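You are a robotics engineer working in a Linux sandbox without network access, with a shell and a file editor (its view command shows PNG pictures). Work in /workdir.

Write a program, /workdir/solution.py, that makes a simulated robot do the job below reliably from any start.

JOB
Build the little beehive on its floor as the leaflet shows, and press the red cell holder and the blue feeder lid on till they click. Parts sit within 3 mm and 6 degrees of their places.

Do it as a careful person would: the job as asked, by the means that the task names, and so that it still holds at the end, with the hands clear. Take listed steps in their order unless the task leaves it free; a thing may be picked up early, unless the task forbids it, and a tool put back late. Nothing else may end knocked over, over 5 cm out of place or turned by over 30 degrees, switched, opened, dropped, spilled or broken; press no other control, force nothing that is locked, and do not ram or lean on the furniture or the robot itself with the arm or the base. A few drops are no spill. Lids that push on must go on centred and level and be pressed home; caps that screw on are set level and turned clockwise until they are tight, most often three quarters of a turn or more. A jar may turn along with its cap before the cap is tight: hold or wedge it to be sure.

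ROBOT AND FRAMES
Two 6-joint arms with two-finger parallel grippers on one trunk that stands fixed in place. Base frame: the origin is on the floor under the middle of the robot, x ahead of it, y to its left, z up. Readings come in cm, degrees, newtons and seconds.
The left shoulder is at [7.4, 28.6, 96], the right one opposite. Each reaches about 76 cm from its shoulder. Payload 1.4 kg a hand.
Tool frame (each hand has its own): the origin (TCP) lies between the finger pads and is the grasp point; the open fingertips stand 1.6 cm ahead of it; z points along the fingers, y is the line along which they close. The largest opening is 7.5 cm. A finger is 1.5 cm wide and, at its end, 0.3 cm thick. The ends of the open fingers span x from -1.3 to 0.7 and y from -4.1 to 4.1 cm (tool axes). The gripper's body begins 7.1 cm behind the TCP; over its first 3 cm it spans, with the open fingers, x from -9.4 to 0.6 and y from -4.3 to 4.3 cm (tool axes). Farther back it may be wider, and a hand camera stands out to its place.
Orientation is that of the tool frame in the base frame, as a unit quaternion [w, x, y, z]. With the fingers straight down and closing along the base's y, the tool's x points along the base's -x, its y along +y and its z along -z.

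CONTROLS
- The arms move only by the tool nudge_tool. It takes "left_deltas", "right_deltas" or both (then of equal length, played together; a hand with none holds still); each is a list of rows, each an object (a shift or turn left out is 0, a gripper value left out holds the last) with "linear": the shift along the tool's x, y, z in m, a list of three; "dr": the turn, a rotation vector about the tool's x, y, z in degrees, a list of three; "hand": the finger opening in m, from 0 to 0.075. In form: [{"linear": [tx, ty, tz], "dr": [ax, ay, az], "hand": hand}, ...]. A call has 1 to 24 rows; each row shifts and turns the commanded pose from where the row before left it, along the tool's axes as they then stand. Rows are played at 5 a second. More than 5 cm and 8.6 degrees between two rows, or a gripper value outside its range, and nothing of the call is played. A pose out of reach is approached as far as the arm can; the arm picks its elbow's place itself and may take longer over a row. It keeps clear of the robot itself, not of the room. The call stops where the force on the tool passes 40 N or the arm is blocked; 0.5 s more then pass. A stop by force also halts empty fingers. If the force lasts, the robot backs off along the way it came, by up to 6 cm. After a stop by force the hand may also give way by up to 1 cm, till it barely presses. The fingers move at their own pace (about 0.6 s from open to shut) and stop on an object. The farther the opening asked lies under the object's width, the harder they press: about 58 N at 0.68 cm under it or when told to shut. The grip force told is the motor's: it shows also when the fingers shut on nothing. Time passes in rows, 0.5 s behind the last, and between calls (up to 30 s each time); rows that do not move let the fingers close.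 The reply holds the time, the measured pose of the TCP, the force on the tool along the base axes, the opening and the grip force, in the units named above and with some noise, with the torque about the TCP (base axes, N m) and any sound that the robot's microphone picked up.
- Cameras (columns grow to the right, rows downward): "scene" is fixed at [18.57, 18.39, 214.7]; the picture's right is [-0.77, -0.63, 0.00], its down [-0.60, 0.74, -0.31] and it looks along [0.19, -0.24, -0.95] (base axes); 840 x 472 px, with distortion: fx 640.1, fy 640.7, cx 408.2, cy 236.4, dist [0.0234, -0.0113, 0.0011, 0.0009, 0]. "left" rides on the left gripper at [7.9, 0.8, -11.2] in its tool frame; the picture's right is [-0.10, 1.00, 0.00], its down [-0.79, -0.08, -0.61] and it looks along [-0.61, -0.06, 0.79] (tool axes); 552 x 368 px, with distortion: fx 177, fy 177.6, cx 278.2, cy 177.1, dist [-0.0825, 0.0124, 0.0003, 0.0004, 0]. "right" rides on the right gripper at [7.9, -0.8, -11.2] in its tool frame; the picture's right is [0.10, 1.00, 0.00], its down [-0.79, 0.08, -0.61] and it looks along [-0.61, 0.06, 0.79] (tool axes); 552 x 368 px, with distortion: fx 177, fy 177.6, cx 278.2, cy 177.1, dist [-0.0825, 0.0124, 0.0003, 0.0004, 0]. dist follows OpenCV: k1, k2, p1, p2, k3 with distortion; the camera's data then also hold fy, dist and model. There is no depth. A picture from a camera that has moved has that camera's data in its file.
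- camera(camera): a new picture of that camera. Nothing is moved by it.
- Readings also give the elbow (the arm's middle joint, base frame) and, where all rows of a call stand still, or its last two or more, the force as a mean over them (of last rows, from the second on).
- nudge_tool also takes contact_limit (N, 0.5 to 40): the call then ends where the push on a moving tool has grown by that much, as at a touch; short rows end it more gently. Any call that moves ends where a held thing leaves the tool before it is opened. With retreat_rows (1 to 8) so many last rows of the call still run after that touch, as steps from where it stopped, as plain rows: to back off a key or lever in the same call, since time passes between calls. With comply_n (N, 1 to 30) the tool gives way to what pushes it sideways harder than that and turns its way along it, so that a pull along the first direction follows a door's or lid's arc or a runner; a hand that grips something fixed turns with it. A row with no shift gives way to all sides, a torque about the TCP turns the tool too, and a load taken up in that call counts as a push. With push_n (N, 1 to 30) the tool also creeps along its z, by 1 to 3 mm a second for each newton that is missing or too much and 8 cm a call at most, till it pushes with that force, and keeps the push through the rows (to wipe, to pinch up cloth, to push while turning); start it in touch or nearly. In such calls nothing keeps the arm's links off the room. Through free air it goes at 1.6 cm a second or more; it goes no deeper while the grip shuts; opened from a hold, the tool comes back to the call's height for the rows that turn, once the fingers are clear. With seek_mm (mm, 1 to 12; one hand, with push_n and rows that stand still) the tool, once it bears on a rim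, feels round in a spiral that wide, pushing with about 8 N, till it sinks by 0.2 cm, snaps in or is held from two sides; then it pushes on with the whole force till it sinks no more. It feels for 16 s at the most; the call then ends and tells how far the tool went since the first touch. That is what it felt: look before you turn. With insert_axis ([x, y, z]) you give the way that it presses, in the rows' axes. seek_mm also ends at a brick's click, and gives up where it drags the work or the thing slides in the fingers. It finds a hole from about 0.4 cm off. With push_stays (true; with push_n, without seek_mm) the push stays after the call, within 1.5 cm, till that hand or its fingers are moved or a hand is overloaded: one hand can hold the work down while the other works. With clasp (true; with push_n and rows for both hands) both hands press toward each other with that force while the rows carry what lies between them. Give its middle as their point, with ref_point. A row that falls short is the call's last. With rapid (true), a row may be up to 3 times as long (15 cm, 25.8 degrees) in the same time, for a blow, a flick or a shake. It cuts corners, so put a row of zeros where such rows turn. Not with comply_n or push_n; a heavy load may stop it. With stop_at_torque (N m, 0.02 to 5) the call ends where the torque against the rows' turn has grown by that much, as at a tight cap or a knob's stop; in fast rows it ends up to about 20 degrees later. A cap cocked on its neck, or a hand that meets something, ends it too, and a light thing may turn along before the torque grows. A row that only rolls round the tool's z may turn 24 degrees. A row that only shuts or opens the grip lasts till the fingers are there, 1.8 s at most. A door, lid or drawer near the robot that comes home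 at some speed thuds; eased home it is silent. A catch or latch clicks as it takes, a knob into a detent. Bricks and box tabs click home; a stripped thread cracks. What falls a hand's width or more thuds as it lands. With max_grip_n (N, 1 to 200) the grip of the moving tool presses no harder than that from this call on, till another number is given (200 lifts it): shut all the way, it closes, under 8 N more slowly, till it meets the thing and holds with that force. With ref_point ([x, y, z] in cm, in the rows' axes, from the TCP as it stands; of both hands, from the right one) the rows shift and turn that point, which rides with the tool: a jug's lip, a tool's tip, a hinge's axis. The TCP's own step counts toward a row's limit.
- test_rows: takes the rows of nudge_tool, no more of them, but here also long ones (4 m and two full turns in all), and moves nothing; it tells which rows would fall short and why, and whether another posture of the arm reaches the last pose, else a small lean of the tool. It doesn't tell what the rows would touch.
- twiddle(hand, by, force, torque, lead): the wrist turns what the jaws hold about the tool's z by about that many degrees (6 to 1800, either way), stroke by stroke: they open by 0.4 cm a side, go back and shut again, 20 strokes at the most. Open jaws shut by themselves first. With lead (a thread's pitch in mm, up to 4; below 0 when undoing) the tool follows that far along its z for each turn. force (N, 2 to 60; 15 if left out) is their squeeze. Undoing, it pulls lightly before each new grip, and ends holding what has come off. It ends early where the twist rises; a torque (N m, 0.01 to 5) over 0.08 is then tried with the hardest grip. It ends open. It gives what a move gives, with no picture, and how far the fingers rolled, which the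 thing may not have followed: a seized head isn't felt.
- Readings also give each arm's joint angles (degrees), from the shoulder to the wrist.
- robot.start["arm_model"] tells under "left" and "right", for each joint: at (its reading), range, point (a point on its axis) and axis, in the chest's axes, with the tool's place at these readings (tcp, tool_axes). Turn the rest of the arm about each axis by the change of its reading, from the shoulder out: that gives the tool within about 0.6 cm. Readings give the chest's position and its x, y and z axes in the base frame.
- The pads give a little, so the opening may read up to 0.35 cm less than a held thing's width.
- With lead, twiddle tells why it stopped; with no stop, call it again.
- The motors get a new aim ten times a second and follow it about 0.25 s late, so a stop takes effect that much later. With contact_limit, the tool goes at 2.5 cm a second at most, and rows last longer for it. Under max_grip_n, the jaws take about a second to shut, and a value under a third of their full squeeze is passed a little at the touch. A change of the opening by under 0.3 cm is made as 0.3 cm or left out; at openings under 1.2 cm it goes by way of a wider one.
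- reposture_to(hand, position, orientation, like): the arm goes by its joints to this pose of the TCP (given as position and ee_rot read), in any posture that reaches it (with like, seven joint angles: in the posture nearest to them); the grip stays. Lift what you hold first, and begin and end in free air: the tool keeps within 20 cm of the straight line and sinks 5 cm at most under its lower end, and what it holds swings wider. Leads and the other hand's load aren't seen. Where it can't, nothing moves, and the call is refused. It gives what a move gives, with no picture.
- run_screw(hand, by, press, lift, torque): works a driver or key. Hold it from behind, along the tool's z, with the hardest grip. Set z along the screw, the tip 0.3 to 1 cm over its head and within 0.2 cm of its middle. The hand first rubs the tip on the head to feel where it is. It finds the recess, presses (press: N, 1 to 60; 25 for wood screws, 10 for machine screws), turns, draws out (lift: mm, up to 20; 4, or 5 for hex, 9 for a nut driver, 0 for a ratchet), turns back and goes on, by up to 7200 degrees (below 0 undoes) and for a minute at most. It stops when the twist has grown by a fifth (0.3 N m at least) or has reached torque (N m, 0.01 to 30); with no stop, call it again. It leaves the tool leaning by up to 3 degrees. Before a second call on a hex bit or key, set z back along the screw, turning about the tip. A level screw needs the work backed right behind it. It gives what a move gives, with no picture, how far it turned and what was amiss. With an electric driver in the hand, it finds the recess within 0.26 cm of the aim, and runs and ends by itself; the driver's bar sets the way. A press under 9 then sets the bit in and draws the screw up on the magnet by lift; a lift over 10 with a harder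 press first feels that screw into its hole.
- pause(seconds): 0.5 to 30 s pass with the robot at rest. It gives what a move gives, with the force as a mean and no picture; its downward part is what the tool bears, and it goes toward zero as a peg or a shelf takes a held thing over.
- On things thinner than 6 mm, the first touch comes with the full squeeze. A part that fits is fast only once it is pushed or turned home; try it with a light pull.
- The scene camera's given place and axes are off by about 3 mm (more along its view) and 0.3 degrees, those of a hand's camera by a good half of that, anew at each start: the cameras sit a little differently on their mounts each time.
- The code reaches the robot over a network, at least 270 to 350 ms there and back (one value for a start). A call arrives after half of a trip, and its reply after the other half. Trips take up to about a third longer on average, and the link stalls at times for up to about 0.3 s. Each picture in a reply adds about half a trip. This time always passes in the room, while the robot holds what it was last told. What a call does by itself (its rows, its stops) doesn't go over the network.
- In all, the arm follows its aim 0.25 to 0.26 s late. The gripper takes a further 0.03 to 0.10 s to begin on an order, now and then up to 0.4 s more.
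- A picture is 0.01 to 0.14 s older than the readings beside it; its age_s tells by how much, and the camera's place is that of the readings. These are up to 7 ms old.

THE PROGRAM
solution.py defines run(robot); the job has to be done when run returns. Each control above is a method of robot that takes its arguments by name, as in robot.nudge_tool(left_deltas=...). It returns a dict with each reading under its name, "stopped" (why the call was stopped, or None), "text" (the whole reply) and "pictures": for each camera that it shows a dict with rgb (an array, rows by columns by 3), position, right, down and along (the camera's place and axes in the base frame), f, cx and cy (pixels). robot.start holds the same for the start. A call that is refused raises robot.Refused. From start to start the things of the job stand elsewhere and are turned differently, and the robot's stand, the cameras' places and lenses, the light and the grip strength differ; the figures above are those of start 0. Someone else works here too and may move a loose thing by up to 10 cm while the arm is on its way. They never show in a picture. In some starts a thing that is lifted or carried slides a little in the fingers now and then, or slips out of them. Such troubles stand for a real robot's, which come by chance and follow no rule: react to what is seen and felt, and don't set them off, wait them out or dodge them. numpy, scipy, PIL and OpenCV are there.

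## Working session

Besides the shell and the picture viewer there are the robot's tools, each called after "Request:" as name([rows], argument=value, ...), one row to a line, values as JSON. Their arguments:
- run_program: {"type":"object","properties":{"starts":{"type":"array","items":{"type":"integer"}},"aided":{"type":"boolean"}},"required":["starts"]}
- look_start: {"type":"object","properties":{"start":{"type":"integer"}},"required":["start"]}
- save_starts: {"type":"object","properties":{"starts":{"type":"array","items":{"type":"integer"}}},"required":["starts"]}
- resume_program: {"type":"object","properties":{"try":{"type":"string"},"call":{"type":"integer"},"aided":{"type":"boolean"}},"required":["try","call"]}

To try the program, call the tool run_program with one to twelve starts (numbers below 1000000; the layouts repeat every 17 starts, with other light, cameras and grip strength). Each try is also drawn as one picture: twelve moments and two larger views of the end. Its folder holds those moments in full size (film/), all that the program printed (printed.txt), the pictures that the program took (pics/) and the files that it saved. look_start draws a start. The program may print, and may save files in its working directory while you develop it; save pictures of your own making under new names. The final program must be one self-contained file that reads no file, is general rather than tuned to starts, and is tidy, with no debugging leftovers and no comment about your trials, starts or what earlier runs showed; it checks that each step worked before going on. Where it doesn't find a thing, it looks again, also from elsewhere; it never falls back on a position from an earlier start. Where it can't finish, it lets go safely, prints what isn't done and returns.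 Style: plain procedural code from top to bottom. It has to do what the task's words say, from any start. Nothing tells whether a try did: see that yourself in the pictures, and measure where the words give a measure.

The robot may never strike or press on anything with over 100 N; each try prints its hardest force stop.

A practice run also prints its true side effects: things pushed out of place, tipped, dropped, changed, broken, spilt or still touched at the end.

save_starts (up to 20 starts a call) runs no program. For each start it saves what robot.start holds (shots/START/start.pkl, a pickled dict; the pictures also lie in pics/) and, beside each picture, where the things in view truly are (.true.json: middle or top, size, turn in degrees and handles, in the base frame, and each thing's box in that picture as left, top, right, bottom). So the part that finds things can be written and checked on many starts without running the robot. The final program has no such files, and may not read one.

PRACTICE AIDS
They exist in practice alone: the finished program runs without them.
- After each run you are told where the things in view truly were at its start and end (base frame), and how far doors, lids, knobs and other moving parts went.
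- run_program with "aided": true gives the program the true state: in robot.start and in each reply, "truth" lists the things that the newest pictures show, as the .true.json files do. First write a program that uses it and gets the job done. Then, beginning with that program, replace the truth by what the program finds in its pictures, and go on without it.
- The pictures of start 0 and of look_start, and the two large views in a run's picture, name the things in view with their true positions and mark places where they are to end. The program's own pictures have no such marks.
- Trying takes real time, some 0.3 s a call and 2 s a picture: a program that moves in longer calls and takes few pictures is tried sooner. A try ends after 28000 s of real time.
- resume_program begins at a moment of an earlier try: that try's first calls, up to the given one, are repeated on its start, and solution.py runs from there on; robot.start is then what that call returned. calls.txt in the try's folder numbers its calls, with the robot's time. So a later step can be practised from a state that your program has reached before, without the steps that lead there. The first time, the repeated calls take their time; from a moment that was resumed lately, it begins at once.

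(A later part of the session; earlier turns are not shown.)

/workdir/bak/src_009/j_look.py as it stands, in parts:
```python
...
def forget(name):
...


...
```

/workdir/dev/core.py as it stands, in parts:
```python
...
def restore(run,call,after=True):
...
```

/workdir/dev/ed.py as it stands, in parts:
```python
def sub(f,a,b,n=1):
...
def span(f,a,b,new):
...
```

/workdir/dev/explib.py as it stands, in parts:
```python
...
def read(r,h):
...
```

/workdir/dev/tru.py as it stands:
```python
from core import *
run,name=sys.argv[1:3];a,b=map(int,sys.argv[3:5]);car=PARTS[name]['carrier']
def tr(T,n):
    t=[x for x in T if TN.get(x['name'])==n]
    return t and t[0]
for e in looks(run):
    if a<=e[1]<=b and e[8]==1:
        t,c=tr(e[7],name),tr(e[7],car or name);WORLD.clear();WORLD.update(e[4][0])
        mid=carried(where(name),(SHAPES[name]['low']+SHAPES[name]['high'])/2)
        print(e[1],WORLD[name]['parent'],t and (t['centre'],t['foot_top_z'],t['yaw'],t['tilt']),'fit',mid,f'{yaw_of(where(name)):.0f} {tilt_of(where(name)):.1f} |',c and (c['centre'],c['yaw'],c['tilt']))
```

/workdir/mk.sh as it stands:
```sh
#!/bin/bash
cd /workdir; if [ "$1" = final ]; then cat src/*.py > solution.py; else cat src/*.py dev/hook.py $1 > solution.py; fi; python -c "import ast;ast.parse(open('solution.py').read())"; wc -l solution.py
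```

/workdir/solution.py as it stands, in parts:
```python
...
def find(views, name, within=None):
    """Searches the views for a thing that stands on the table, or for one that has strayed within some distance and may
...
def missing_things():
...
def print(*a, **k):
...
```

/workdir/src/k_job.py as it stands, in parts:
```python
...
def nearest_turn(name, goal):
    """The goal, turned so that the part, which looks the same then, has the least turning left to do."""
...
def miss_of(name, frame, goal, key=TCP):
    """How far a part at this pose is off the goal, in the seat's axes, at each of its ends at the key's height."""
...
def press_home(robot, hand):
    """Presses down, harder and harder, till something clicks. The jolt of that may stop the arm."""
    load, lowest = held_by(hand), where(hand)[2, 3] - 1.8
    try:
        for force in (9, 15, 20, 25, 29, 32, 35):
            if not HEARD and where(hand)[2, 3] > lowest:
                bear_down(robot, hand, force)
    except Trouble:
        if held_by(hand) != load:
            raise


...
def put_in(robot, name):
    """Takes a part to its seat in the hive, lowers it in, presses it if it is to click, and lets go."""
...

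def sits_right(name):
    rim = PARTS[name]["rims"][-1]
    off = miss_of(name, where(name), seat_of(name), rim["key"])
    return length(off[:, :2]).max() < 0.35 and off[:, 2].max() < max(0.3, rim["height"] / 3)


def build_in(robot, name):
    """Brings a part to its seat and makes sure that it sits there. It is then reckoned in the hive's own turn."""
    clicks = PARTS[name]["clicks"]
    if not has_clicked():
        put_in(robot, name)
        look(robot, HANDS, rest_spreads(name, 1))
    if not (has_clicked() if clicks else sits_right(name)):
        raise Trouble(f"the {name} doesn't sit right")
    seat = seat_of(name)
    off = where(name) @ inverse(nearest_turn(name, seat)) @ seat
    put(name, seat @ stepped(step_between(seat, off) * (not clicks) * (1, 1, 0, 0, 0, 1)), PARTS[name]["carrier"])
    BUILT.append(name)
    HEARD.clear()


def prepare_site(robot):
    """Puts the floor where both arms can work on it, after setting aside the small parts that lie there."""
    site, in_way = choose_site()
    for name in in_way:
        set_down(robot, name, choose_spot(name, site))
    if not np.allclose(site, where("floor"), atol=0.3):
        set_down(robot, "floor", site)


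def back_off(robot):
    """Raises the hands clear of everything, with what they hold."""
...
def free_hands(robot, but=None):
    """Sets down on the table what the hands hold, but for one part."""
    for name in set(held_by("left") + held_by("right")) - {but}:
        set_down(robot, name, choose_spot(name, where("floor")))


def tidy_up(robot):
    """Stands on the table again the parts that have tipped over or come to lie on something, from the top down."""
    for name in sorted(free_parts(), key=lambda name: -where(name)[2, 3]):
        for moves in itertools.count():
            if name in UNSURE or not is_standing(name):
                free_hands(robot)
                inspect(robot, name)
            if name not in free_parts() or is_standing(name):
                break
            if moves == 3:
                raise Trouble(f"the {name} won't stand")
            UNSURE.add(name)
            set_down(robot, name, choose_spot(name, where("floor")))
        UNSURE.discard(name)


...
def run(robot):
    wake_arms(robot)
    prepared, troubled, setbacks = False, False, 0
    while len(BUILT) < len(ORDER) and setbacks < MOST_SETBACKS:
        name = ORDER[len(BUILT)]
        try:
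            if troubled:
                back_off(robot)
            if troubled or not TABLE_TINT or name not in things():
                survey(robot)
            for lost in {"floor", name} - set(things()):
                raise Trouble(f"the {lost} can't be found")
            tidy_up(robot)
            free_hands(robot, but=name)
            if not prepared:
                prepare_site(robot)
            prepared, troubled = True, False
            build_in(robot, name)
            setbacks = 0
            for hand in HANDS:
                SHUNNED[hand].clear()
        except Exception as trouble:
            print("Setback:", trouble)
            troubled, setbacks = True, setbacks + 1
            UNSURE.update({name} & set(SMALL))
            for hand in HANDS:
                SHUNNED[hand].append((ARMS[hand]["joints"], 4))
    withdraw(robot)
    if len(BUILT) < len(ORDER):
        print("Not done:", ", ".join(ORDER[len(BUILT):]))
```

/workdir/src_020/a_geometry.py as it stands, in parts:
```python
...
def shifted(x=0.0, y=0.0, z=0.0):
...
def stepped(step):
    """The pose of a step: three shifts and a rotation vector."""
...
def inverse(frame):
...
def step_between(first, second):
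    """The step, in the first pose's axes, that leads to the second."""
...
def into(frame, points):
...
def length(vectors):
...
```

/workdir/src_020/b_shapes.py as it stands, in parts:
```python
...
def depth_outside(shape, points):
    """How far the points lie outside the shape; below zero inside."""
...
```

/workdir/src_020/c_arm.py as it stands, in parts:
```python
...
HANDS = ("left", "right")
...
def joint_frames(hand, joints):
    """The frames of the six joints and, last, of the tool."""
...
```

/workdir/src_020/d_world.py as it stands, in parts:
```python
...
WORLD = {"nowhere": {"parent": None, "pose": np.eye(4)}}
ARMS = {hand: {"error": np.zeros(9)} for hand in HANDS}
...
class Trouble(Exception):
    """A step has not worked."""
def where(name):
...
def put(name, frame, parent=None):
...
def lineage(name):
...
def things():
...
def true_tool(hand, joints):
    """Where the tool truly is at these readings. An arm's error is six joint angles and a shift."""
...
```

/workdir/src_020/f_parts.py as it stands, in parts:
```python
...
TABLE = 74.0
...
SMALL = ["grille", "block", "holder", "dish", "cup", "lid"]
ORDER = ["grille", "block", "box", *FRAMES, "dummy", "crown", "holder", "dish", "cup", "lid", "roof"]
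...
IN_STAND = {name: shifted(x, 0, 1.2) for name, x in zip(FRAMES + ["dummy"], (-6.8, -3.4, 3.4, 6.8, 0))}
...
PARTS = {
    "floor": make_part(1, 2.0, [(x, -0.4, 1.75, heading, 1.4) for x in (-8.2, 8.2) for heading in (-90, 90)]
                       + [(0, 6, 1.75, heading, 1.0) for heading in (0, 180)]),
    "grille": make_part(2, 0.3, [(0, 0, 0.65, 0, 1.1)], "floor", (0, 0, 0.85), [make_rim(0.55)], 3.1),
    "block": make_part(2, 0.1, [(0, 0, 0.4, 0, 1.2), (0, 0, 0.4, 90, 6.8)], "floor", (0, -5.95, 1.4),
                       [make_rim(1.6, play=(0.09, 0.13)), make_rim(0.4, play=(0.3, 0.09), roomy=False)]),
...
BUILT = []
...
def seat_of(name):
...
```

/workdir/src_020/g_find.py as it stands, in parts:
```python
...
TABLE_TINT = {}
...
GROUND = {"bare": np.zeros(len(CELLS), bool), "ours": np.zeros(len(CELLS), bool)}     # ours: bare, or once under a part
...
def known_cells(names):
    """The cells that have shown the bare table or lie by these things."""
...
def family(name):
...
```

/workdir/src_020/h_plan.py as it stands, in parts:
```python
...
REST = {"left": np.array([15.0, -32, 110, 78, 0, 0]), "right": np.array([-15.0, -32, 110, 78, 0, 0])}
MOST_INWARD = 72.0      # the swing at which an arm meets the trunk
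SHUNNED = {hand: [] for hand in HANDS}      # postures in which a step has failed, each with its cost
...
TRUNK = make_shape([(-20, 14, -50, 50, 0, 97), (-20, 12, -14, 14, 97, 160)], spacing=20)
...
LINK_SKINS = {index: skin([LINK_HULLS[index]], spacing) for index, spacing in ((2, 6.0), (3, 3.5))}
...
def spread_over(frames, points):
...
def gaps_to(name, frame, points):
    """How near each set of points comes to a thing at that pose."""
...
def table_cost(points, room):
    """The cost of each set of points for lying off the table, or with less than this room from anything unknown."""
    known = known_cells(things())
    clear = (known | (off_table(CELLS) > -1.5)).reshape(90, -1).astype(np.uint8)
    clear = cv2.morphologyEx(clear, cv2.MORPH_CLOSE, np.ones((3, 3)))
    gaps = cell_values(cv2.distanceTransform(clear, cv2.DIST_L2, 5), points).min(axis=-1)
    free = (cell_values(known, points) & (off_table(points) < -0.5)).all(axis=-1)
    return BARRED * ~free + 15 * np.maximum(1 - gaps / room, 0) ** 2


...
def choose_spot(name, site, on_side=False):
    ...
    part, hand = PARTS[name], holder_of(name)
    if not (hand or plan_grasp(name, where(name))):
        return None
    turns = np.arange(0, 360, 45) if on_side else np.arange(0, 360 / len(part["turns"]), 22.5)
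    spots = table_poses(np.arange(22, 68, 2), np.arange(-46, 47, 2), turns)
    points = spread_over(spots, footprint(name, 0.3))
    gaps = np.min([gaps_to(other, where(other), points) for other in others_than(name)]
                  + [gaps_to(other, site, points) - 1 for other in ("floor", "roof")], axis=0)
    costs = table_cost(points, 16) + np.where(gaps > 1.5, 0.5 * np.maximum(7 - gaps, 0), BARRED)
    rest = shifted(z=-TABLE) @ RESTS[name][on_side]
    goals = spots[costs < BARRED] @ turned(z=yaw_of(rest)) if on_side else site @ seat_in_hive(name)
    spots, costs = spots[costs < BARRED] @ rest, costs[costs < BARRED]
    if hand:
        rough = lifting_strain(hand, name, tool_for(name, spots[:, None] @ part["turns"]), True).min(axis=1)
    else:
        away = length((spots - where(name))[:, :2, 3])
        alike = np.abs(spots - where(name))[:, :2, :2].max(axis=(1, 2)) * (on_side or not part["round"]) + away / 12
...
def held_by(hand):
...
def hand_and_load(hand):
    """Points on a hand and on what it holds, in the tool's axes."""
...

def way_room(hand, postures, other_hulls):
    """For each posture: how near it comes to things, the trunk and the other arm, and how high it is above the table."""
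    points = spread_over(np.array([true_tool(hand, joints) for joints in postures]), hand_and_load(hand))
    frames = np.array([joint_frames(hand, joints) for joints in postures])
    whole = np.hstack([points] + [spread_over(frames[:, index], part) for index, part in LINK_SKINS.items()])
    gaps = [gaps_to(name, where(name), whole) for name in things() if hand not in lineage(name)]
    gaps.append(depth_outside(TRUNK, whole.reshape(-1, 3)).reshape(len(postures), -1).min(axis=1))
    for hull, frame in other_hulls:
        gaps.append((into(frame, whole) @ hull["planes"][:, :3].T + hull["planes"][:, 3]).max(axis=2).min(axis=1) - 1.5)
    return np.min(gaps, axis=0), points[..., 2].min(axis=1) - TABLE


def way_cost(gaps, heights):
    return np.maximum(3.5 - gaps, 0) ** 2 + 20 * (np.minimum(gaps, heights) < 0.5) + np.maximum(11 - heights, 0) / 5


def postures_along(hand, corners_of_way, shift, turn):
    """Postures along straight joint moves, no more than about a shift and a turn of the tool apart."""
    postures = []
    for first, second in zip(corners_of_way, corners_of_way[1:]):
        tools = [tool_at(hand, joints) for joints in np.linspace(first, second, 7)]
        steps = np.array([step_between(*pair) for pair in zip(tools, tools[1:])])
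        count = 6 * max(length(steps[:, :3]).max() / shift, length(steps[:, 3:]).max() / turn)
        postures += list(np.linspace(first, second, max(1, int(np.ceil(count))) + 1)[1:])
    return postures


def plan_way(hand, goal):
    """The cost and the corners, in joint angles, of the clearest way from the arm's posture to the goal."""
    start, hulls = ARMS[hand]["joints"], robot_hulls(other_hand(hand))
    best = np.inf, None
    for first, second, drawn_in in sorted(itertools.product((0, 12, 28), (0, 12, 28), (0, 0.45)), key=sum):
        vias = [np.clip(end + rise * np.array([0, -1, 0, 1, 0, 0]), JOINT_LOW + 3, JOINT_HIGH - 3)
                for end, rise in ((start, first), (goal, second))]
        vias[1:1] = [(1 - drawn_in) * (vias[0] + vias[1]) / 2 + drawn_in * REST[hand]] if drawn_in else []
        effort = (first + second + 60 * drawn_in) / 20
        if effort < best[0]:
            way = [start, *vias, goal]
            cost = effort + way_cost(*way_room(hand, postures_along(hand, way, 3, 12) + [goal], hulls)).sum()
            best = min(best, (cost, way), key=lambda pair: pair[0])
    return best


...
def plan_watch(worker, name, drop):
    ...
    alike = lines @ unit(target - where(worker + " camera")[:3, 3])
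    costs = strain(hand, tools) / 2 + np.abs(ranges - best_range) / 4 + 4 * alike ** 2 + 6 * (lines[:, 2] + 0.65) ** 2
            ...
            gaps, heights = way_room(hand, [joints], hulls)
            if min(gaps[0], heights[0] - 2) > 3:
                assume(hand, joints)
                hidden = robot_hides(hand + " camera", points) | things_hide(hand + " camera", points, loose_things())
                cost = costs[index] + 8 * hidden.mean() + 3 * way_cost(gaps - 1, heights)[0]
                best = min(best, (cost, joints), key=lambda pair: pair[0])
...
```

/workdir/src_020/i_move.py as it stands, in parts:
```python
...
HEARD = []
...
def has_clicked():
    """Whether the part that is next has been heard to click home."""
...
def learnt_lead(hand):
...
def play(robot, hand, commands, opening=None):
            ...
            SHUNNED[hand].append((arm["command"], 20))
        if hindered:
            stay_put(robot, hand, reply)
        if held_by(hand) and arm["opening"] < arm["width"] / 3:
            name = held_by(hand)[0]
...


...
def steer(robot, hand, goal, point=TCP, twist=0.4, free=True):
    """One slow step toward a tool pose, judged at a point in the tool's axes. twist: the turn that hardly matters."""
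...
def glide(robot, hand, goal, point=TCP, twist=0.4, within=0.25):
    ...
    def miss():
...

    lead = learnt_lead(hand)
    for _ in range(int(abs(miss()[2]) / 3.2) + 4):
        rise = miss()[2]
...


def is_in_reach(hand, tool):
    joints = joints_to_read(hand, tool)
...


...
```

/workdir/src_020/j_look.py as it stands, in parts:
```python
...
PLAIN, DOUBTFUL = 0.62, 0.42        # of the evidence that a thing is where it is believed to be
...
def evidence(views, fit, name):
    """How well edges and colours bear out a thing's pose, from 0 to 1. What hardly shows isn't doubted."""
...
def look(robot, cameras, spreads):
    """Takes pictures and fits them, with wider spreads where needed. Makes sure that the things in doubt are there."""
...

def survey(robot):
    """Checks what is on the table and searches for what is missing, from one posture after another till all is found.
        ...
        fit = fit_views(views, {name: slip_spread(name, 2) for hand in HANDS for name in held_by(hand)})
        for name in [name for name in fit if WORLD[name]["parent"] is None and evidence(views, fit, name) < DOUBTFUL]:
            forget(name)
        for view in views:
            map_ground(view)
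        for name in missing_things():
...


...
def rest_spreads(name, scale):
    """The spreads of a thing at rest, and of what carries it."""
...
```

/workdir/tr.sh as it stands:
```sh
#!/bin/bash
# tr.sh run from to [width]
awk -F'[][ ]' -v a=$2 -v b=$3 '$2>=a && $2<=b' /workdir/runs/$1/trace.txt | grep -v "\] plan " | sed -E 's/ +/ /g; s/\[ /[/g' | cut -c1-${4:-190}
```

```bash
cd /workdir/dev; export OMP_NUM_THREADS=1 OPENBLAS_NUM_THREADS=1; python - <<'E'
from ed import *
sub('src/h_plan.py','''    known = known_cells(things())
    clear =''','''    known = known_cells(things()) | GROUND["ours"]
    clear =''')
sub('src/h_plan.py','BARRED * ~free + 15 * np.maximum(1 - gaps / room, 0) ** 2','BARRED * ~free + np.maximum(room - gaps, 0) ** 2 / 4')
sub('src/h_plan.py','table_cost(points, 16)','table_cost(points, 14)')
# way costs
span('src/h_plan.py','def way_room(','def postures_along(','''def way_room(hand, postures, other_hulls):
    """For each posture: how near it comes to things, to the trunk and to the other arm, and how high it is above the
    table."""
    points = spread_over(np.array([true_tool(hand, joints) for joints in postures]), hand_and_load(hand))
    frames = np.array([joint_frames(hand, joints) for joints in postures])
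    whole = np.hstack([points] + [spread_over(frames[:, index], part) for index, part in LINK_SKINS.items()])
    to_things = [gaps_to(name, where(name), whole) for name in things() if hand not in lineage(name)]
    to_trunk = depth_outside(TRUNK, whole.reshape(-1, 3)).reshape(len(postures), -1).min(axis=1)
    to_arm = [(into(frame, whole) @ hull["planes"][:, :3].T + hull["planes"][:, 3]).max(axis=2).min(axis=1) - 1.5
              for hull, frame in other_hulls]
    gaps = np.min(to_things + [to_trunk + 99], axis=0), to_trunk, np.min(to_arm, axis=0)
    return np.array(gaps), points[..., 2].min(axis=1) - TABLE


def way_cost(gaps, heights):
    touches = np.vstack([gaps, heights]) < 0.5
    return np.sum(np.maximum(WAY_ROOM - gaps, 0) ** 2) + 20 * touches.sum() + np.maximum(11 - heights, 0).sum() / 5


''')
sub('src/h_plan.py','''            cost = effort + way_cost(*way_room(hand, postures_along(hand, way, 3, 12) + [goal], hulls)).sum()
            best = min(best, (cost, way), key=lambda pair: pair[0])''','''            gaps, heights = way_room(hand, [start, *postures_along(hand, way, 3, 12), goal], hulls)
            gaps[1] += max(WAY_ROOM - gaps[1, [0, -1]].min(), 0)      # as near to the trunk as the ends are will do
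            best = min(best, (effort + way_cost(gaps[:, 1:], heights[1:]), way), key=lambda pair: pair[0])''')
sub('src/h_plan.py','min(gaps[0], heights[0] - 2) > 3','min(gaps.min(), heights[0] - 2) > 3')
sub('src/h_plan.py','3 * way_cost(gaps - 1, heights)[0]','3 * way_cost(gaps - 1, heights)')
sub('src/h_plan.py','MOST_INWARD = 72.0 ','WAY_ROOM = 3.5          # that a brisk move keeps from everything\nMOST_INWARD = 72.0 ')
E
sed -i 's/^P=postures_along.*/P=postures_along("left",way,3,12)/; s/^g,hh=way_room(\(.*\))$/g,hh=way_room(\1);g=g[0]/' d40.py; python d40.py | head -42 | cut -c1-150
A="017_start34 020_start18 020_start19 020_start21 017_start39 020_start23 017_start41"; B="020_start25 016_start9 016_start10 020_start28 020_start32 016_start16"
(python tp2.py $A > /tmp/o1.txt 2>&1 &  python tp2.py $B > /tmp/o2.txt 2>&1; wait); cat /tmp/o1.txt /tmp/o2.txt | sed -E 's/ floor [lr].* cr:/ .. cr:/'
```

```text
roof [67.83 13.49 78.61] 2.798230826488611 111.93659201679289 hive [46.03 -5.95 74.  ] 179.59855039153877
in hand change [ 0.05 -0.11 -1.14 -2.45  2.18  5.22] [-0.   -0.11 -1.06 -2.96  2.1   4.6 ]
[-56.91  29.78  76.93  30.06 -54.07 -36.18] [-4.65 59.68 56.99 17.6  47.1  40.1 ]
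3.097348486161067 [array([-4.65, 59.68, 56.99, 17.6 , 47.1 , 40.1 ]), array([-4.65, 31.68, 56.99, 45.6 , 47.1 , 40.1 ]), array([-56.91,  17.78,  76.93
[-5. 56. 57. 21. 47. 40.] 8.7 7.1 [67.33 13.63 80.35] 1 {'lid': 12.7, 'dish': 12.4, 'crown': 9.4}
[-5. 53. 57. 25. 47. 40.] 8.4 9.9 [66.61 13.69 83.2 ] 1 {'lid': 11.9, 'dish': 11.8, 'crown': 8.8}
[-5. 49. 57. 28. 47. 40.] 7.5 12.7 [65.73 13.76 85.99] 1 {'lid': 11.2, 'dish': 11.2, 'crown': 8.2}
[-5. 46. 57. 32. 47. 40.] 6.7 15.5 [64.68 13.84 88.73] 1 {'lid': 10.4, 'dish': 10.4, 'crown': 7.3}
[-5. 42. 57. 35. 47. 40.] 6.8 18.1 [63.46 13.93 91.4 ] 1 {'lid': 9.4, 'dish': 9.6, 'crown': 7.0}
[-5. 39. 57. 39. 47. 40.] 8.0 20.7 [62.09 14.04 93.98] 1 {'lid': 9.0, 'dish': 9.6, 'crown': 7.6}
[-5. 35. 57. 42. 47. 40.] 9.7 23.2 [60.56 14.15 96.48] 1 {'lid': 9.4, 'dish': 10.3, 'crown': 9.0}
[-5. 32. 57. 46. 47. 40.] 11.2 25.6 [58.88 14.28 98.88] 1 {'lid': 10.5, 'dish': 11.6, 'crown': 10.8}
[-10.  30.  59.  45.  37.  32.] 8.4 23.2 [57.14 12.33 97.63] 6 {'lid': 7.7, 'dish': 8.9, 'crown': 8.7}
[-15.  29.  61.  45.  27.  25.] 6.3 21.3 [55.33 10.49 96.74] 11 {'lid': 5.5, 'dish': 6.7, 'crown': 7.0}
[-20.  28.  63.  45.  17.  17.] 4.8 20.1 [53.5   8.74 96.15] 15 {'lid': 3.9, 'dish': 5.2, 'crown': 5.6}
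[-26.  26.  65.  44.   7.  10.] 3.8 19.4 [51.71  7.05 95.83] 17 {'lid': 2.9, 'dish': 4.2, 'crown': 4.7}
[-31.  25.  67.  44.  -3.   2.] 3.3 19.3 [49.99  5.44 95.75] 18 {'lid': 2.3, 'dish': 3.6, 'crown': 4.2}
[-36.  23.  69.  43. -14.  -6.] 3.3 19.8 [48.38  3.9  95.9 ] 17 {'lid': 2.3, 'dish': 3.6, 'crown': 4.3}
[-41.  22.  71.  43. -24. -13.] 3.9 20.6 [46.89  2.44 96.29] 14 {'lid': 2.9, 'dish': 4.2, 'crown': 4.9}
[-46.  21.  73.  43. -34. -21.] 5.2 21.9 [45.52  1.07 96.95] 11 {'lid': 4.1, 'dish': 5.5, 'crown': 6.3}
[-52.  19.  75.  42. -44. -29.] 7.1 23.8 [44.27 -0.21 97.92] 6 {'lid': 6.1, 'dish': 7.5, 'crown': 8.3}
[-57.  18.  77.  42. -54. -36.] 9.8 26.4 [43.08 -1.39 99.26] 3 {'lid': 8.5, 'dish': 9.9, 'crown': 10.3}
[-57.  21.  77.  39. -54. -36.] 8.0 24.6 [43.89 -2.62 97.48] 3 {'lid': 6.7, 'dish': 8.1, 'crown': 8.5}
[-57.  24.  77.  36. -54. -36.] 6.3 22.7 [44.64 -3.76 95.63] 3 {'lid': 5.2, 'dish': 6.5, 'crown': 6.6}
[-57.  27.  77.  33. -54. -36.] 4.6 20.8 [45.34 -4.83 93.71] 3 {'lid': 3.9, 'dish': 5.1, 'crown': 4.7}
[-57.  30.  77.  30. -54. -36.] 3.4 18.8 [45.99 -5.81 91.73] 3 {'lid': 2.7, 'dish': 3.7, 'crown': 2.7}
feeder dish [49.8, -14.9, 77.0] 172.0
hive roof [45.5, -6.6, 96.1] 0.0
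feeder lid [49.5, -16.9, 77.0] 171.0
0 [-57.  30.  77.  30. -54. -36.] True {'leaflet': 33.2, 'crown': 4.5, 'floor': 14.9, 'stand': 16.0, 'box': 6.2, 'grille': 17.0, 'dish': 4.4, 'lid': 3
1.5 [-57.  30.  74.  33. -54. -36.] True {'leaflet': 34.1, 'crown': 6.0, 'floor': 16.4, 'stand': 17.1, 'box': 7.7, 'grille': 18.4, 'dish': 5.7, 'lid':
3 [-57.  30.  70.  37. -54. -36.] True {'leaflet': 35.0, 'crown': 7.5, 'floor': 17.9, 'stand': 18.2, 'box': 9.2, 'grille': 19.9, 'dish': 7.1, 'lid': 5
4.5 [-57.  30.  66.  41. -54. -36.] True {'leaflet': 35.9, 'crown': 9.0, 'floor': 19.4, 'stand': 19.4, 'box': 10.7, 'grille': 21.4, 'dish': 8.5, 'lid'
start34(0) site 42,-10,0 13s gr>42,26 di>34,-26 bl>52,-46 .. cr:r2/22 ho:r1/15 di:r1/8 cu:r1/15 li:l4/30 ro:l4/52 17s
    near [('grille', 4)]
start18(1) site 42,-4,-15 10s gr>52,36 di>62,4 ho>50,-38 .. cr:r4/38 ho:r1/22 di:l4/38 cu:r2/8 li:l2/22 ro:l3/45 13s
    near [('grille', 3)]
start19(2) site 42,-4,120 16s gr>52,12 bl>48,28 ho>52,-20 cu>58,-20 .. cr:l4/15 ho:r1/15 di:r1/15 cu:r1/22 li:l4/30 ro:l6/60 25s
    near [('block', 12)]
start21(4) site 44,-12,-75 13s gr>58,2 di>66,32 ho>28,-12 .. cr:r2/15 ho:r1/15 di:l2/38 cu:r2/30 li:l4/30 ro:l2/52 17s
    near [('dish', 10)]
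start39(5) site 38,-6,-30 11s gr>66,36 di>60,2 bl>60,-40 ho>52,-38 .. cr:l2/22 ho:r1/8 di:r3/45 cu:r3/38 li:l2/15 ro:l2/30 16s
    near [('grille', 13)]
start23(6) site 36,-2,0 15s gr>66,12 di>46,12 bl>50,-40 .. cr:l2/8 ho:r1/15 di:l1/7 cu:r1/22 li:l2/15 ro:l2/30 18s
    near []
start41(7) site 46,-10,-60 10s gr>32,-40 bl>30,-14 ho>30,-2 .. cr:r2/15 ho:r1/15 di:r2/15 cu:r2/15 li:l4/30 ro:l3/52 15s
    near []
start25(8) site 46,-4,-90 6s gr>56,-24 di>54,34 bl>36,16 ho>58,-16 .. cr:l2/38 ho:r3/22 di:l1/30 cu:r1/22 li:l2/22 ro:l16/52 10s
    near [('dish', 8)]
start9(9) site 38,-4,0 12s gr>34,28 di>66,38 .. cr:l2/22 ho:r7/30 di:l2/45 cu:r1/15 li:l2/15 ro:l4/38 16s
    near [('grille', 12), ('dish', 10)]
start10(10) site 36,-4,-90 13s gr>66,38 di>42,32 bl>48,-16 .. cr:l3/15 ho:r1/8 di:l1/7 cu:r4/7 li:l2/15 ro:l3/38 16s
    near [('grille', 8), ('dish', 11)]
start28(11) site 46,-16,-90 10s gr>64,24 di>54,30 bl>38,-46 ho>58,-32 .. cr:r2/30 ho:r1/15 di:l2/45 cu:r2/22 li:l6/38 ro:r11/60 14s
    near [('grille', 5), ('dish', 3)]
start32(15) site 46,-6,180 11s gr>56,30 bl>56,20 ho>38,30 .. cr:l2/38 ho:l2/22 di:r1/22 cu:r2/30 li:l5/38 ro:l17/52 14s
    near [('grille', 5), ('holder', 10)]
start16(16) site 44,-6,165 8s gr>60,28 di>34,34 bl>38,-18 ho>52,-22 .. cr:l6/7 ho:r1/8 di:l2/38 cu:r3/30 li:l4/38 ro:l2/38 13s
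    near [('grille', 11), ('dish', 8)]
```

```bash
cd /workdir/dev; export OMP_NUM_THREADS=1 OPENBLAS_NUM_THREADS=1; python - <<'E'
from ed import *
sub('src/h_plan.py','''    gaps = np.min(to_things + [to_trunk + 99], axis=0), to_trunk, np.min(to_arm, axis=0)
''','''    swing = max(map(size_of, held_by(hand)), default=0) / 12        # how far a load may be off its way
    gaps = np.min(to_things + [to_trunk + 99], axis=0) - swing, to_trunk, np.min(to_arm, axis=0)
''')
# thud
sub('src/i_move.py','''        if hindered:
            raise Trouble(f"the {hand} arm was hindered")
''','''        if hindered or "thud" in reply["text"]:
            raise Trouble(f"the {hand} arm was hindered" if hindered else "something has fallen")
''')
# glide
span('src/i_move.py','    lead = learnt_lead(hand)\n    for _ in range(int(abs(miss()','def is_in_reach','''    lead, steps = learnt_lead(hand), int(abs(miss()[2]) / 3.2) + 4
    for step in range(1, steps + 3):
        rise = miss()[2]
        ARMS[hand]["doubt"][:, 1, 1] += 0.15 ** 2 * (step >= steps)
        steer(robot, hand, shifted(z=rise / np.ceil(abs(rise) / 3.5 + 1e-6) - rise) @ goal, point, twist)
        if length(miss()) < within:
            return
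        if length(miss()) < within + 0.4 and step >= steps:
            break
    ARMS[hand].update(lead)
    if length(miss()) > within + 0.4:
        raise Trouble(f"the {hand} hand is blocked")


''')
sub('src/k_job.py','for force in (9, 15, 20, 25, 29, 32, 35):','for force in range(8, 36, 3):')
span('src/k_job.py','def sits_right','def prepare_site','''def sits_right(name):
    """Whether a part is down on its seat. A frame is hard to see in the box, but is either down or well off."""
    rim, leeway = PARTS[name]["rims"][-1], 2 if name in IN_STAND else 1
    off = miss_of(name, where(name), seat_of(name), rim["key"]) / leeway
    return length(off[:, :2]).max() < 0.35 and off[:, 2].max() < max(0.3, rim["height"] / 3)


def build_in(robot, name):
    """Brings a part to its seat and makes sure that it sits there. It is then reckoned in the hive's own turn."""
    clicks = PARTS[name]["clicks"]
    if not has_clicked():
        put_in(robot, name)
        look(robot, HANDS, rest_spreads(name, 1))
    if not (has_clicked() if clicks else sits_right(name)):
        raise Trouble(f"the {name} doesn't sit right")
    seat, play = seat_of(name), np.array([0.2, 0.2, 0, 0, 0, 2]) * (not clicks)
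    off = step_between(seat, where(name) @ inverse(nearest_turn(name, seat)) @ seat)
    put(name, seat @ stepped(np.clip(off, -play, play)), PARTS[name]["carrier"])
    BUILT.extend(part for part in ORDER if part in family(name))
    HEARD.clear()


''')
sub('src/k_job.py','''    for name in set(held_by("left") + held_by("right")) - {but}:''','''    for name in set(filter(holder_of, things())) - {but}:''')
span('src/k_job.py','''        name = ORDER[len(BUILT)]
        try:''','''            tidy_up(robot)''','''        try:
            if troubled:
                back_off(robot)
            if troubled or not TABLE_TINT or ORDER[len(BUILT)] not in things():
                survey(robot)
            name = ORDER[len(BUILT)]
            for lost in {"floor", name} - set(things()):
                raise Trouble(f"the {lost} can't be found")
''')
sub('src/k_job.py','UNSURE.update({name} & set(SMALL))','UNSURE.update({ORDER[len(BUILT)]} & set(SMALL))')
sub('src/j_look.py','''def survey(robot):''','''def check_top(fit):
    """Where a part from the crown board on plainly isn't on its carrier any more, it and those after it are to be built
    again. What it carried has strayed too, unless the lid holds it together."""
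    for name in BUILT[ORDER.index("crown"):]:
        if name in fit and fit[name][0] > 100 and fit[name][1] < 0.5 and fit[PARTS[name]["carrier"]][1] > 0.7:
            for member in [name] if "lid" in family(name) and name == "dish" else family(name):
                forget(member)
            del BUILT[BUILT.index(name):]
            return


def survey(robot):''')
sub('src/j_look.py','''        for name in [name for name in fit if WORLD[name]["parent"] is None and evidence(views, fit, name) < DOUBTFUL]:
            forget(name)
''','''        for name in [name for name in fit if WORLD[name]["parent"] is None and evidence(views, fit, name) < DOUBTFUL]:
            forget(name)
        check_top(fit)
''')
E
python d40.py | head -30 | cut -c1-250; sed -n '/^def run/,$p' ../src/k_job.py
```

```text
roof [67.83 13.49 78.61] 2.798230826488611 111.93659201679289 hive [46.03 -5.95 74.  ] 179.59855039153877
in hand change [ 0.05 -0.11 -1.14 -2.45  2.18  5.22] [-0.   -0.11 -1.06 -2.96  2.1   4.6 ]
[-56.91  29.78  76.93  30.06 -54.07 -36.18] [-4.65 59.68 56.99 17.6  47.1  40.1 ]
15.17890045469943 [array([-4.65, 59.68, 56.99, 17.6 , 47.1 , 40.1 ]), array([-4.65, 31.68, 56.99, 45.6 , 47.1 , 40.1 ]), array([-56.91,   1.78,  76.93,  58.06, -54.07, -36.18]), array([-56.91,  29.78,  76.93,  30.06, -54.07, -36.18])]
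[-5. 56. 57. 21. 47. 40.] 6.5 7.1 [67.33 13.63 80.35] 1 {'lid': 12.7, 'dish': 12.4, 'crown': 9.4}
[-5. 53. 57. 25. 47. 40.] 6.2 9.9 [66.61 13.69 83.2 ] 1 {'lid': 11.9, 'dish': 11.8, 'crown': 8.8}
[-5. 49. 57. 28. 47. 40.] 5.3 12.7 [65.73 13.76 85.99] 1 {'lid': 11.2, 'dish': 11.2, 'crown': 8.2}
[-5. 46. 57. 32. 47. 40.] 4.5 15.5 [64.68 13.84 88.73] 1 {'lid': 10.4, 'dish': 10.4, 'crown': 7.3}
[-5. 42. 57. 35. 47. 40.] 4.7 18.1 [63.46 13.93 91.4 ] 1 {'lid': 9.4, 'dish': 9.6, 'crown': 7.0}
[-5. 39. 57. 39. 47. 40.] 5.8 20.7 [62.09 14.04 93.98] 1 {'lid': 9.0, 'dish': 9.6, 'crown': 7.6}
[-5. 35. 57. 42. 47. 40.] 7.5 23.2 [60.56 14.15 96.48] 1 {'lid': 9.4, 'dish': 10.3, 'crown': 9.0}
[-5. 32. 57. 46. 47. 40.] 9.0 25.6 [58.88 14.28 98.88] 1 {'lid': 10.5, 'dish': 11.6, 'crown': 10.8}
[-9. 29. 59. 47. 38. 33.] 7.2 24.3 [56.57 12.62 98.68] 5 {'lid': 8.6, 'dish': 9.8, 'crown': 9.7}
[-14.  26.  61.  48.  29.  26.] 6.1 23.5 [54.19 11.18 98.74] 10 {'lid': 7.3, 'dish': 8.6, 'crown': 9.0}
[-19.  24.  62.  49.  20.  19.] 5.5 23.1 [51.81  9.95 99.02] 14 {'lid': 6.5, 'dish': 7.9, 'crown': 8.5}
[-24.  21.  64.  50.  10.  12.] 5.4 23.1 [49.48  8.9  99.49] 16 {'lid': 6.3, 'dish': 7.7, 'crown': 8.4}
[-28.  18.  66.  51.   1.   5.] 5.6 23.6 [ 47.26   8.04 100.11] 17 {'lid': 6.5, 'dish': 7.9, 'crown': 8.7}
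[-33.  15.  68.  52.  -8.  -2.] 6.1 24.5 [ 45.2    7.35 100.87] 17 {'lid': 7.1, 'dish': 8.5, 'crown': 9.3}
[-38.  13.  70.  54. -17.  -8.] 7.0 25.8 [ 43.32   6.83 101.78] 16 {'lid': 8.0, 'dish': 9.4, 'crown': 10.2}
[-43.  10.  71.  55. -26. -15.] 8.4 27.3 [ 41.66   6.49 102.85] 13 {'lid': 9.5, 'dish': 10.9, 'crown': 11.7}
[-47.   7.  73.  56. -36. -22.] 10.3 29.2 [ 40.22   6.3  104.1 ] 10 {'lid': 11.4, 'dish': 12.8, 'crown': 13.6}
[-52.   4.  75.  57. -45. -29.] 12.7 31.6 [ 39.01   6.25 105.56] 5 {'lid': 14.0, 'dish': 15.3, 'crown': 16.1}
[-57.   2.  77.  58. -54. -36.] 15.8 34.4 [ 38.     6.33 107.29] 3 {'lid': 17.0, 'dish': 18.3, 'crown': 18.6}
[-57.   5.  77.  55. -54. -36.] 14.1 32.9 [ 39.21   4.49 105.76] 3 {'lid': 15.2, 'dish': 16.6, 'crown': 17.0}
[-57.   9.  77.  51. -54. -36.] 12.5 31.2 [ 40.37   2.72 104.09] 3 {'lid': 13.5, 'dish': 14.9, 'crown': 15.3}
[-57.  12.  77.  48. -54. -36.] 10.7 29.4 [ 41.48   1.05 102.31] 3 {'lid': 11.6, 'dish': 13.0, 'crown': 13.4}
[-57.  16.  77.  44. -54. -36.] 8.7 27.5 [ 42.52  -0.53 100.4 ] 3 {'lid': 9.7, 'dish': 11.1, 'crown': 11.5}
[-57.  19.  77.  41. -54. -36.] 6.7 25.5 [43.49 -2.02 98.38] 3 {'lid': 7.6, 'dish': 9.0, 'crown': 9.4}
[-57.  23.  77.  37. -54. -36.] 4.6 23.4 [44.4  -3.39 96.26] 3 {'lid': 5.7, 'dish': 7.0, 'crown': 7.2}
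[-57.  26.  77.  34. -54. -36.] 2.7 21.2 [45.23 -4.66 94.04] 3 {'lid': 4.1, 'dish': 5.4, 'crown': 5.0}
def run(robot):
    wake_arms(robot)
    prepared, troubled, setbacks = False, False, 0
    while len(BUILT) < len(ORDER) and setbacks < MOST_SETBACKS:
        try:
            if troubled:
                back_off(robot)
            if troubled or not TABLE_TINT or ORDER[len(BUILT)] not in things():
                survey(robot)
            name = ORDER[len(BUILT)]
            for lost in {"floor", name} - set(things()):
                raise Trouble(f"the {lost} can't be found")
            tidy_up(robot)
            free_hands(robot, but=name)
            if not prepared:
                prepare_site(robot)
            prepared, troubled = True, False
            build_in(robot, name)
            setbacks = 0
            for hand in HANDS:
                SHUNNED[hand].clear()
        except Exception as trouble:
            print("Setback:", trouble)
            troubled, setbacks = True, setbacks + 1
            UNSURE.update({ORDER[len(BUILT)]} & set(SMALL))
            for hand in HANDS:
                SHUNNED[hand].append((ARMS[hand]["joints"], 4))
    withdraw(robot)
    if len(BUILT) < len(ORDER):
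        print("Not done:", ", ".join(ORDER[len(BUILT):]))
```

```bash
cd /workdir; for r in 020_start25 020_start32; do grep -n "plan roof\|missed the roof\|pick roof" runs/$r/trace.txt | tail -12 | cut -c1-150; done; ./tr.sh 020_start25 851 900 200; cd dev; python tru.py 020_start25 roof 850 900;  python tru.py 020_start32 roof 820 857
```

```text
819:[850 1702s] plan roof None
820:[850 1702s] plan roof ('left', '16.7 pitch 60 open 6.866666666666667 37')
830:[862 1731s] TROUBLE the fingers missed the roof
844:[879 1766s] plan roof None
845:[879 1766s] plan roof ('left', '15.6 pitch 60 open 6.4 30')
856:[893 1800s] === pick roof None
799:[820 1656s] plan roof None
800:[820 1656s] plan roof ('left', '16.9 pitch 52 open 7.4 45')
809:[829 1676s] TROUBLE the fingers missed the roof
817:[840 1694s] plan roof None
818:[840 1694s] plan roof ('left', '17.0 pitch 60 open 6.4 30')
832:[850 1719s] === pick roof None
[852 1711s] travel right [-15. -32. 110. 78. 0. 0.] err [0.8 -0.8 0.57 0.07 0.1 0.3 ]
[855 1719s] travel left [-15. 62. 53. 28. -50. -49.] err [-0.14 -0.43 0.01 0.34 1.18 0.41]
[856 1719s] look 0.3s all 0.66 l:0.25,1.4 | roof n387 s0.67 c0.63 e0.67 d0.01,0.0
[857 1722s] creep l ask [0.16 0.62 -2.38] got [0.17 0.71 -2.41] dq [0.43 2.81 0. -1.98 -0.88 -0.42] err [0.16 0.02 -0.15 0.25 0.35 0.02]
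[858 1722s] look 0.2s all 0.72 l:0.21,0.3 | roof n390 s0.73 c0.67 e0.73 d0.01,0.0
[859 1725s] creep l ask [0.07 -0.3 -2.11] got [0.13 -0.27 -1.82] dq [-0.37 2.5 0. -2.01 -0.6 -0.69] err [0.03 -0.48 0.49 -0.51 -0.08 -0.02]
[860 1727s] creep l ask [-0.11 -0.07 -0.13] got [-0.19 0.06 -0.16] dq [0. 0. 0. 0.41 0.39 0. ] err [0.03 0.15 -0.28 0.5 -0.29 -0. ]
[861 1729s] grip left 0 0.0 45.3
[862 1731s] grip left 6.866666666666667 6.87 0.1
[862 1731s] TROUBLE the fingers missed the roof
[863 1733s] bear 0 [1.7, -0.6, -0.3] [66.66 24.04 83.03]
[864 1735s] creep l ask [0. -0. 1.] got [-0.06 0.01 0.53] dq [0. -1.12 0. 0.84 0. 0. ] err [-0. 0.44 0.09 -0.26 0.01 -0. ]
[865 1738s] creep l ask [0.15 -0.04 2.96] got [0.31 -0.08 2.73] dq [0. -2.05 -2.84 4.82 0. 0. ] err [0.01 0.78 -1.03 0.28 -0. 0. ]
[866 1740s] creep l ask [0.15 -0.04 3.48] got [0.27 -0.13 3.63] dq [0. -1.63 -4.78 6.29 0. 0. ] err [-0.05 0.02 -0.22 -0.19 0. 0.1 ]
[867 1742s] bear 0 [0.2, -1.1, 0.0] [21.22 -33.28 105.48]
[869 1747s] travel left [15. -32. 110. 78. 0. 0.] err [0.3 -0.64 -0.25 -0.39 -0.2 0.1 ]
[869 1747s] travel right [-15. -32. 110. 78. 0. 0.] err [1.23 -0.77 0.26 0.12 0.17 0.41]
[872 1747s] look 1.5s all 0.77 l:0.67,1.5 r:0.50,1.0
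[872 1747s] find roof 3 0.94 None [68.36 25. 74. ] 74 tilt 0
[874 1758s] travel left [4. 31. 101. 9. 32. 73.] err [-0.02 -0.82 0.28 0.63 -0.66 -0.3 ]
[877 1766s] travel right [39. 51. 55. 21. 3. 43.] err [-0.18 -0.86 0.46 0.51 -0.05 -0.37]
[879 1766s] look 0.7s all 0.85 l:0.45,0.9 r:1.28,0.9
[879 1766s] find roof 2 0.70 None [68.23 24.94 74. ] 74 tilt 0
[882 1778s] travel right [-15. -32. 110. 78. 0. 0.] err [0.52 -0.71 -0.24 0.09 0.28 0.7 ]
[885 1786s] travel left [-15. 64. 49. 27. -48. -42.] err [0.21 -1.15 0.52 0.31 0.64 0.32]
[886 1786s] look 0.3s all 0.80 l:0.31,1.7 | roof n359 s0.81 c0.65 e0.81 d0.00,0.0
[887 1790s] creep l ask [0.41 -0.11 -3.09] got [0.39 -0.02 -2.58] dq [0. 4.98 -3.3 0. 0. 0. ] err [0.08 -0.67 0.26 0.15 -0.01 -0.09]
[888 1792s] creep l ask [0.01 -0. -0.52] got [0.06 -0.01 -0.31] dq [0. 0.57 0. -0.4 0. 0. ] err [0.01 -0.35 0.36 -0.35 0.02 -0.01]
[889 1792s] look 0.2s all 0.73 l:0.15,0.2 | roof n378 s0.74 c0.61 e0.73 d0.01,0.0
[890 1795s] creep l ask [-0.07 0.09 -2.39] got [-0.24 0.03 -2.54] dq [0. 2.61 0. -1.46 -0.44 -0.93] err [-0.06 -0.15 0.44 0.11 0.1 -0.06]
[891 1797s] grip left 0 1.95 57.8
[892 1800s] creep l ask [0.09 -0.01 3.48] got [-0.3 0.22 2.47] dq [0. -3.81 0. 2.69 0. 0.39] err [0.1 0.71 0.4 0.16 -0.04 0.22]
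[893 1800s] look 0.2s all 0.68 | roof n277 s0.69 c0.32 e0.69 d0.59,1.5
[893 1800s] === pick roof None
[897 1815s] travel left [-26. 35. 67. 43. 52. 41.] err [0.24 -0.43 -1.66 1.81 -1.2 -0.35]
[899 1821s] travel right [14. 10. 91. 47. -42. -52.] err [-0.13 -0.81 1.49 -0.42 0.84 0.91]
850 None ([67.3, 24.0, 77.9], [74.0, 81.8], -96.0, 0) fit [67.16 24.35 77.9 ] 84 0.0 | ([46.6, -4.1, 81.9], -90.0, 0)
856 None ([67.3, 24.0, 77.9], [74.0, 81.8], -96.0, 0) fit [67.17 24.35 77.9 ] 84 0.0 | ([46.6, -4.1, 81.9], -90.0, 0)
858 None ([67.3, 24.0, 77.9], [74.0, 81.8], -96.0, 0) fit [67.17 24.36 77.9 ] 84 0.0 | ([46.6, -4.1, 81.9], -90.0, 0)
872 None ([68.3, 24.6, 77.9], [74.0, 81.8], -106.0, 0) fit [67.2 24.4 77.9] 82 0.0 | ([46.6, -4.1, 81.9], -90.0, 0)
879 nowhere ([68.3, 24.6, 77.9], [74.0, 81.8], -106.0, 0) fit [68.36 25.   77.9 ] 74 0.0 | ([46.6, -4.1, 81.9], -90.0, 0)
886 None ([68.3, 24.6, 77.9], [74.0, 81.8], -106.0, 0) fit [68.23 24.94 77.9 ] 74 0.0 | ([46.6, -4.1, 81.9], -90.0, 0)
889 None ([68.3, 24.6, 77.9], [74.0, 81.8], -106.0, 0) fit [68.23 24.95 77.9 ] 74 0.0 | ([46.6, -4.1, 81.9], -90.0, 0)
893 left ([68.0, 25.2, 80.2], [76.2, 84.3], -136.0, 1) fit [68.06 25.61 80.29] 44 0.6 | ([46.6, -4.1, 81.9], -90.0, 0)
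820 None ([66.7, 15.2, 77.9], [74.0, 81.8], -102.0, 0) fit [67.17 14.68 77.9 ] 78 0.0 | ([45.7, -5.4, 81.9], 0.0, 0)
823 None ([66.7, 15.2, 77.9], [74.0, 81.8], -102.0, 0) fit [67.11 14.69 77.9 ] 78 0.0 | ([45.7, -5.4, 81.9], 0.0, 0)
826 None ([66.7, 15.2, 77.9], [74.0, 81.8], -102.0, 0) fit [67.09 14.65 77.9 ] 78 0.0 | ([45.7, -5.4, 81.9], 0.0, 0)
840 None ([66.9, 14.7, 77.9], [74.0, 81.8], -93.0, 0) fit [67.12 14.47 77.9 ] 80 0.0 | ([45.7, -5.4, 81.9], 0.0, 0)
843 None ([66.9, 14.7, 77.9], [74.0, 81.8], -93.0, 0) fit [67.61 13.87 77.9 ] 85 0.0 | ([45.7, -5.4, 81.9], 0.0, 0)
846 None ([66.9, 14.7, 77.9], [74.0, 81.8], -93.0, 0) fit [67.4  14.07 77.9 ] 86 0.0 | ([45.7, -5.4, 81.9], 0.0, 0)
850 left ([67.4, 14.1, 81.5], [77.5, 85.4], -62.0, 0) fit [68.02 13.47 82.51] 112 2.8 | ([45.7, -5.4, 81.9], 0.0, 0)
857 left ([45.5, -6.6, 96.1], [91.6, 100.6], 0.0, 5) fit [46.43 -6.59 96.22] 180 0.9 | ([45.7, -5.4, 81.9], 0.0, 0)
```

```bash
cd /workdir; export OMP_NUM_THREADS=1 OPENBLAS_NUM_THREADS=1; cat > dev/lint.py <<'E'
import ast,builtins,collections,symtable
src=open('/workdir/solution.py').read();t=ast.parse(src)
uses=collections.Counter(n.id for n in ast.walk(t) if isinstance(n,ast.Name) and isinstance(n.ctx,ast.Load))
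top=[]
for n in t.body:
    if isinstance(n,(ast.FunctionDef,ast.ClassDef)): top.append(n.name)
    elif isinstance(n,(ast.Import,ast.ImportFrom)): top+=[(a.asname or a.name).split('.')[0] for a in n.names]
    else: top+=[x.id for x in ast.walk(n) if isinstance(x,ast.Name) and isinstance(x.ctx,ast.Store)]
print('unused top',[n for n in dict.fromkeys(top) if not uses[n]])
def walk(s):
    for y in s.get_symbols():
        if y.is_global() and y.is_referenced() and y.get_name() not in top and not hasattr(builtins,y.get_name()): print('UNDEFINED',y.get_name(),s.get_name())
    for c in s.get_children(): walk(c)
walk(symtable.symtable(src,'s','exec'))
for f in ast.walk(t):
    if isinstance(f,ast.FunctionDef):
        st={x.id for x in ast.walk(f) if isinstance(x,ast.Name) and isinstance(x.ctx,ast.Store)}|{a.arg for a in f.args.args}
        ld={x.id for x in ast.walk(f) if isinstance(x,ast.Name) and isinstance(x.ctx,ast.Load)}
        if st-ld-{'_'}: print('unused local',f.name,st-ld-{'_'})
print('long',[(i+1,len(l)) for i,l in enumerate(src.split('\n')) if len(l)>120])
E
./mk.sh final; python dev/lint.py; cd dev; cat > d46.py <<'E'
from core import *
for run,c in (('016_start7',832),('020_start32',840),('020_start25',872),('020_start21',674)):
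    V,e=restore(run,c);check_top(e[6]);print(run,BUILT[-3:],missing_things())
V,e=restore('016_start7',832);check_top(e[6]);print(find(V,'dish',50),where('dish'),[t['centre'] for t in e[7] if 'dish' in t['name']])
E
python d46.py
```

```text
2236 solution.py
unused top ['between']
unused local refine {'tally'}
long [(1131, 121), (1208, 122), (1476, 121)]
016_start7 ['dummy', 'crown', 'holder'] ['dish', 'cup']
020_start32 ['dish', 'cup', 'lid'] []
020_start25 ['dish', 'cup', 'lid'] []
020_start21 ['holder', 'dish', 'cup'] []
0.4096951616033945 [[  0.89   0.45  -0.    44.36]
 [ -0.45   0.89  -0.   -13.51]
 [ -0.     0.     1.    86.3 ]
 [  0.     0.     0.     1.  ]] [[22.3, -34.5, 104.0]]
```

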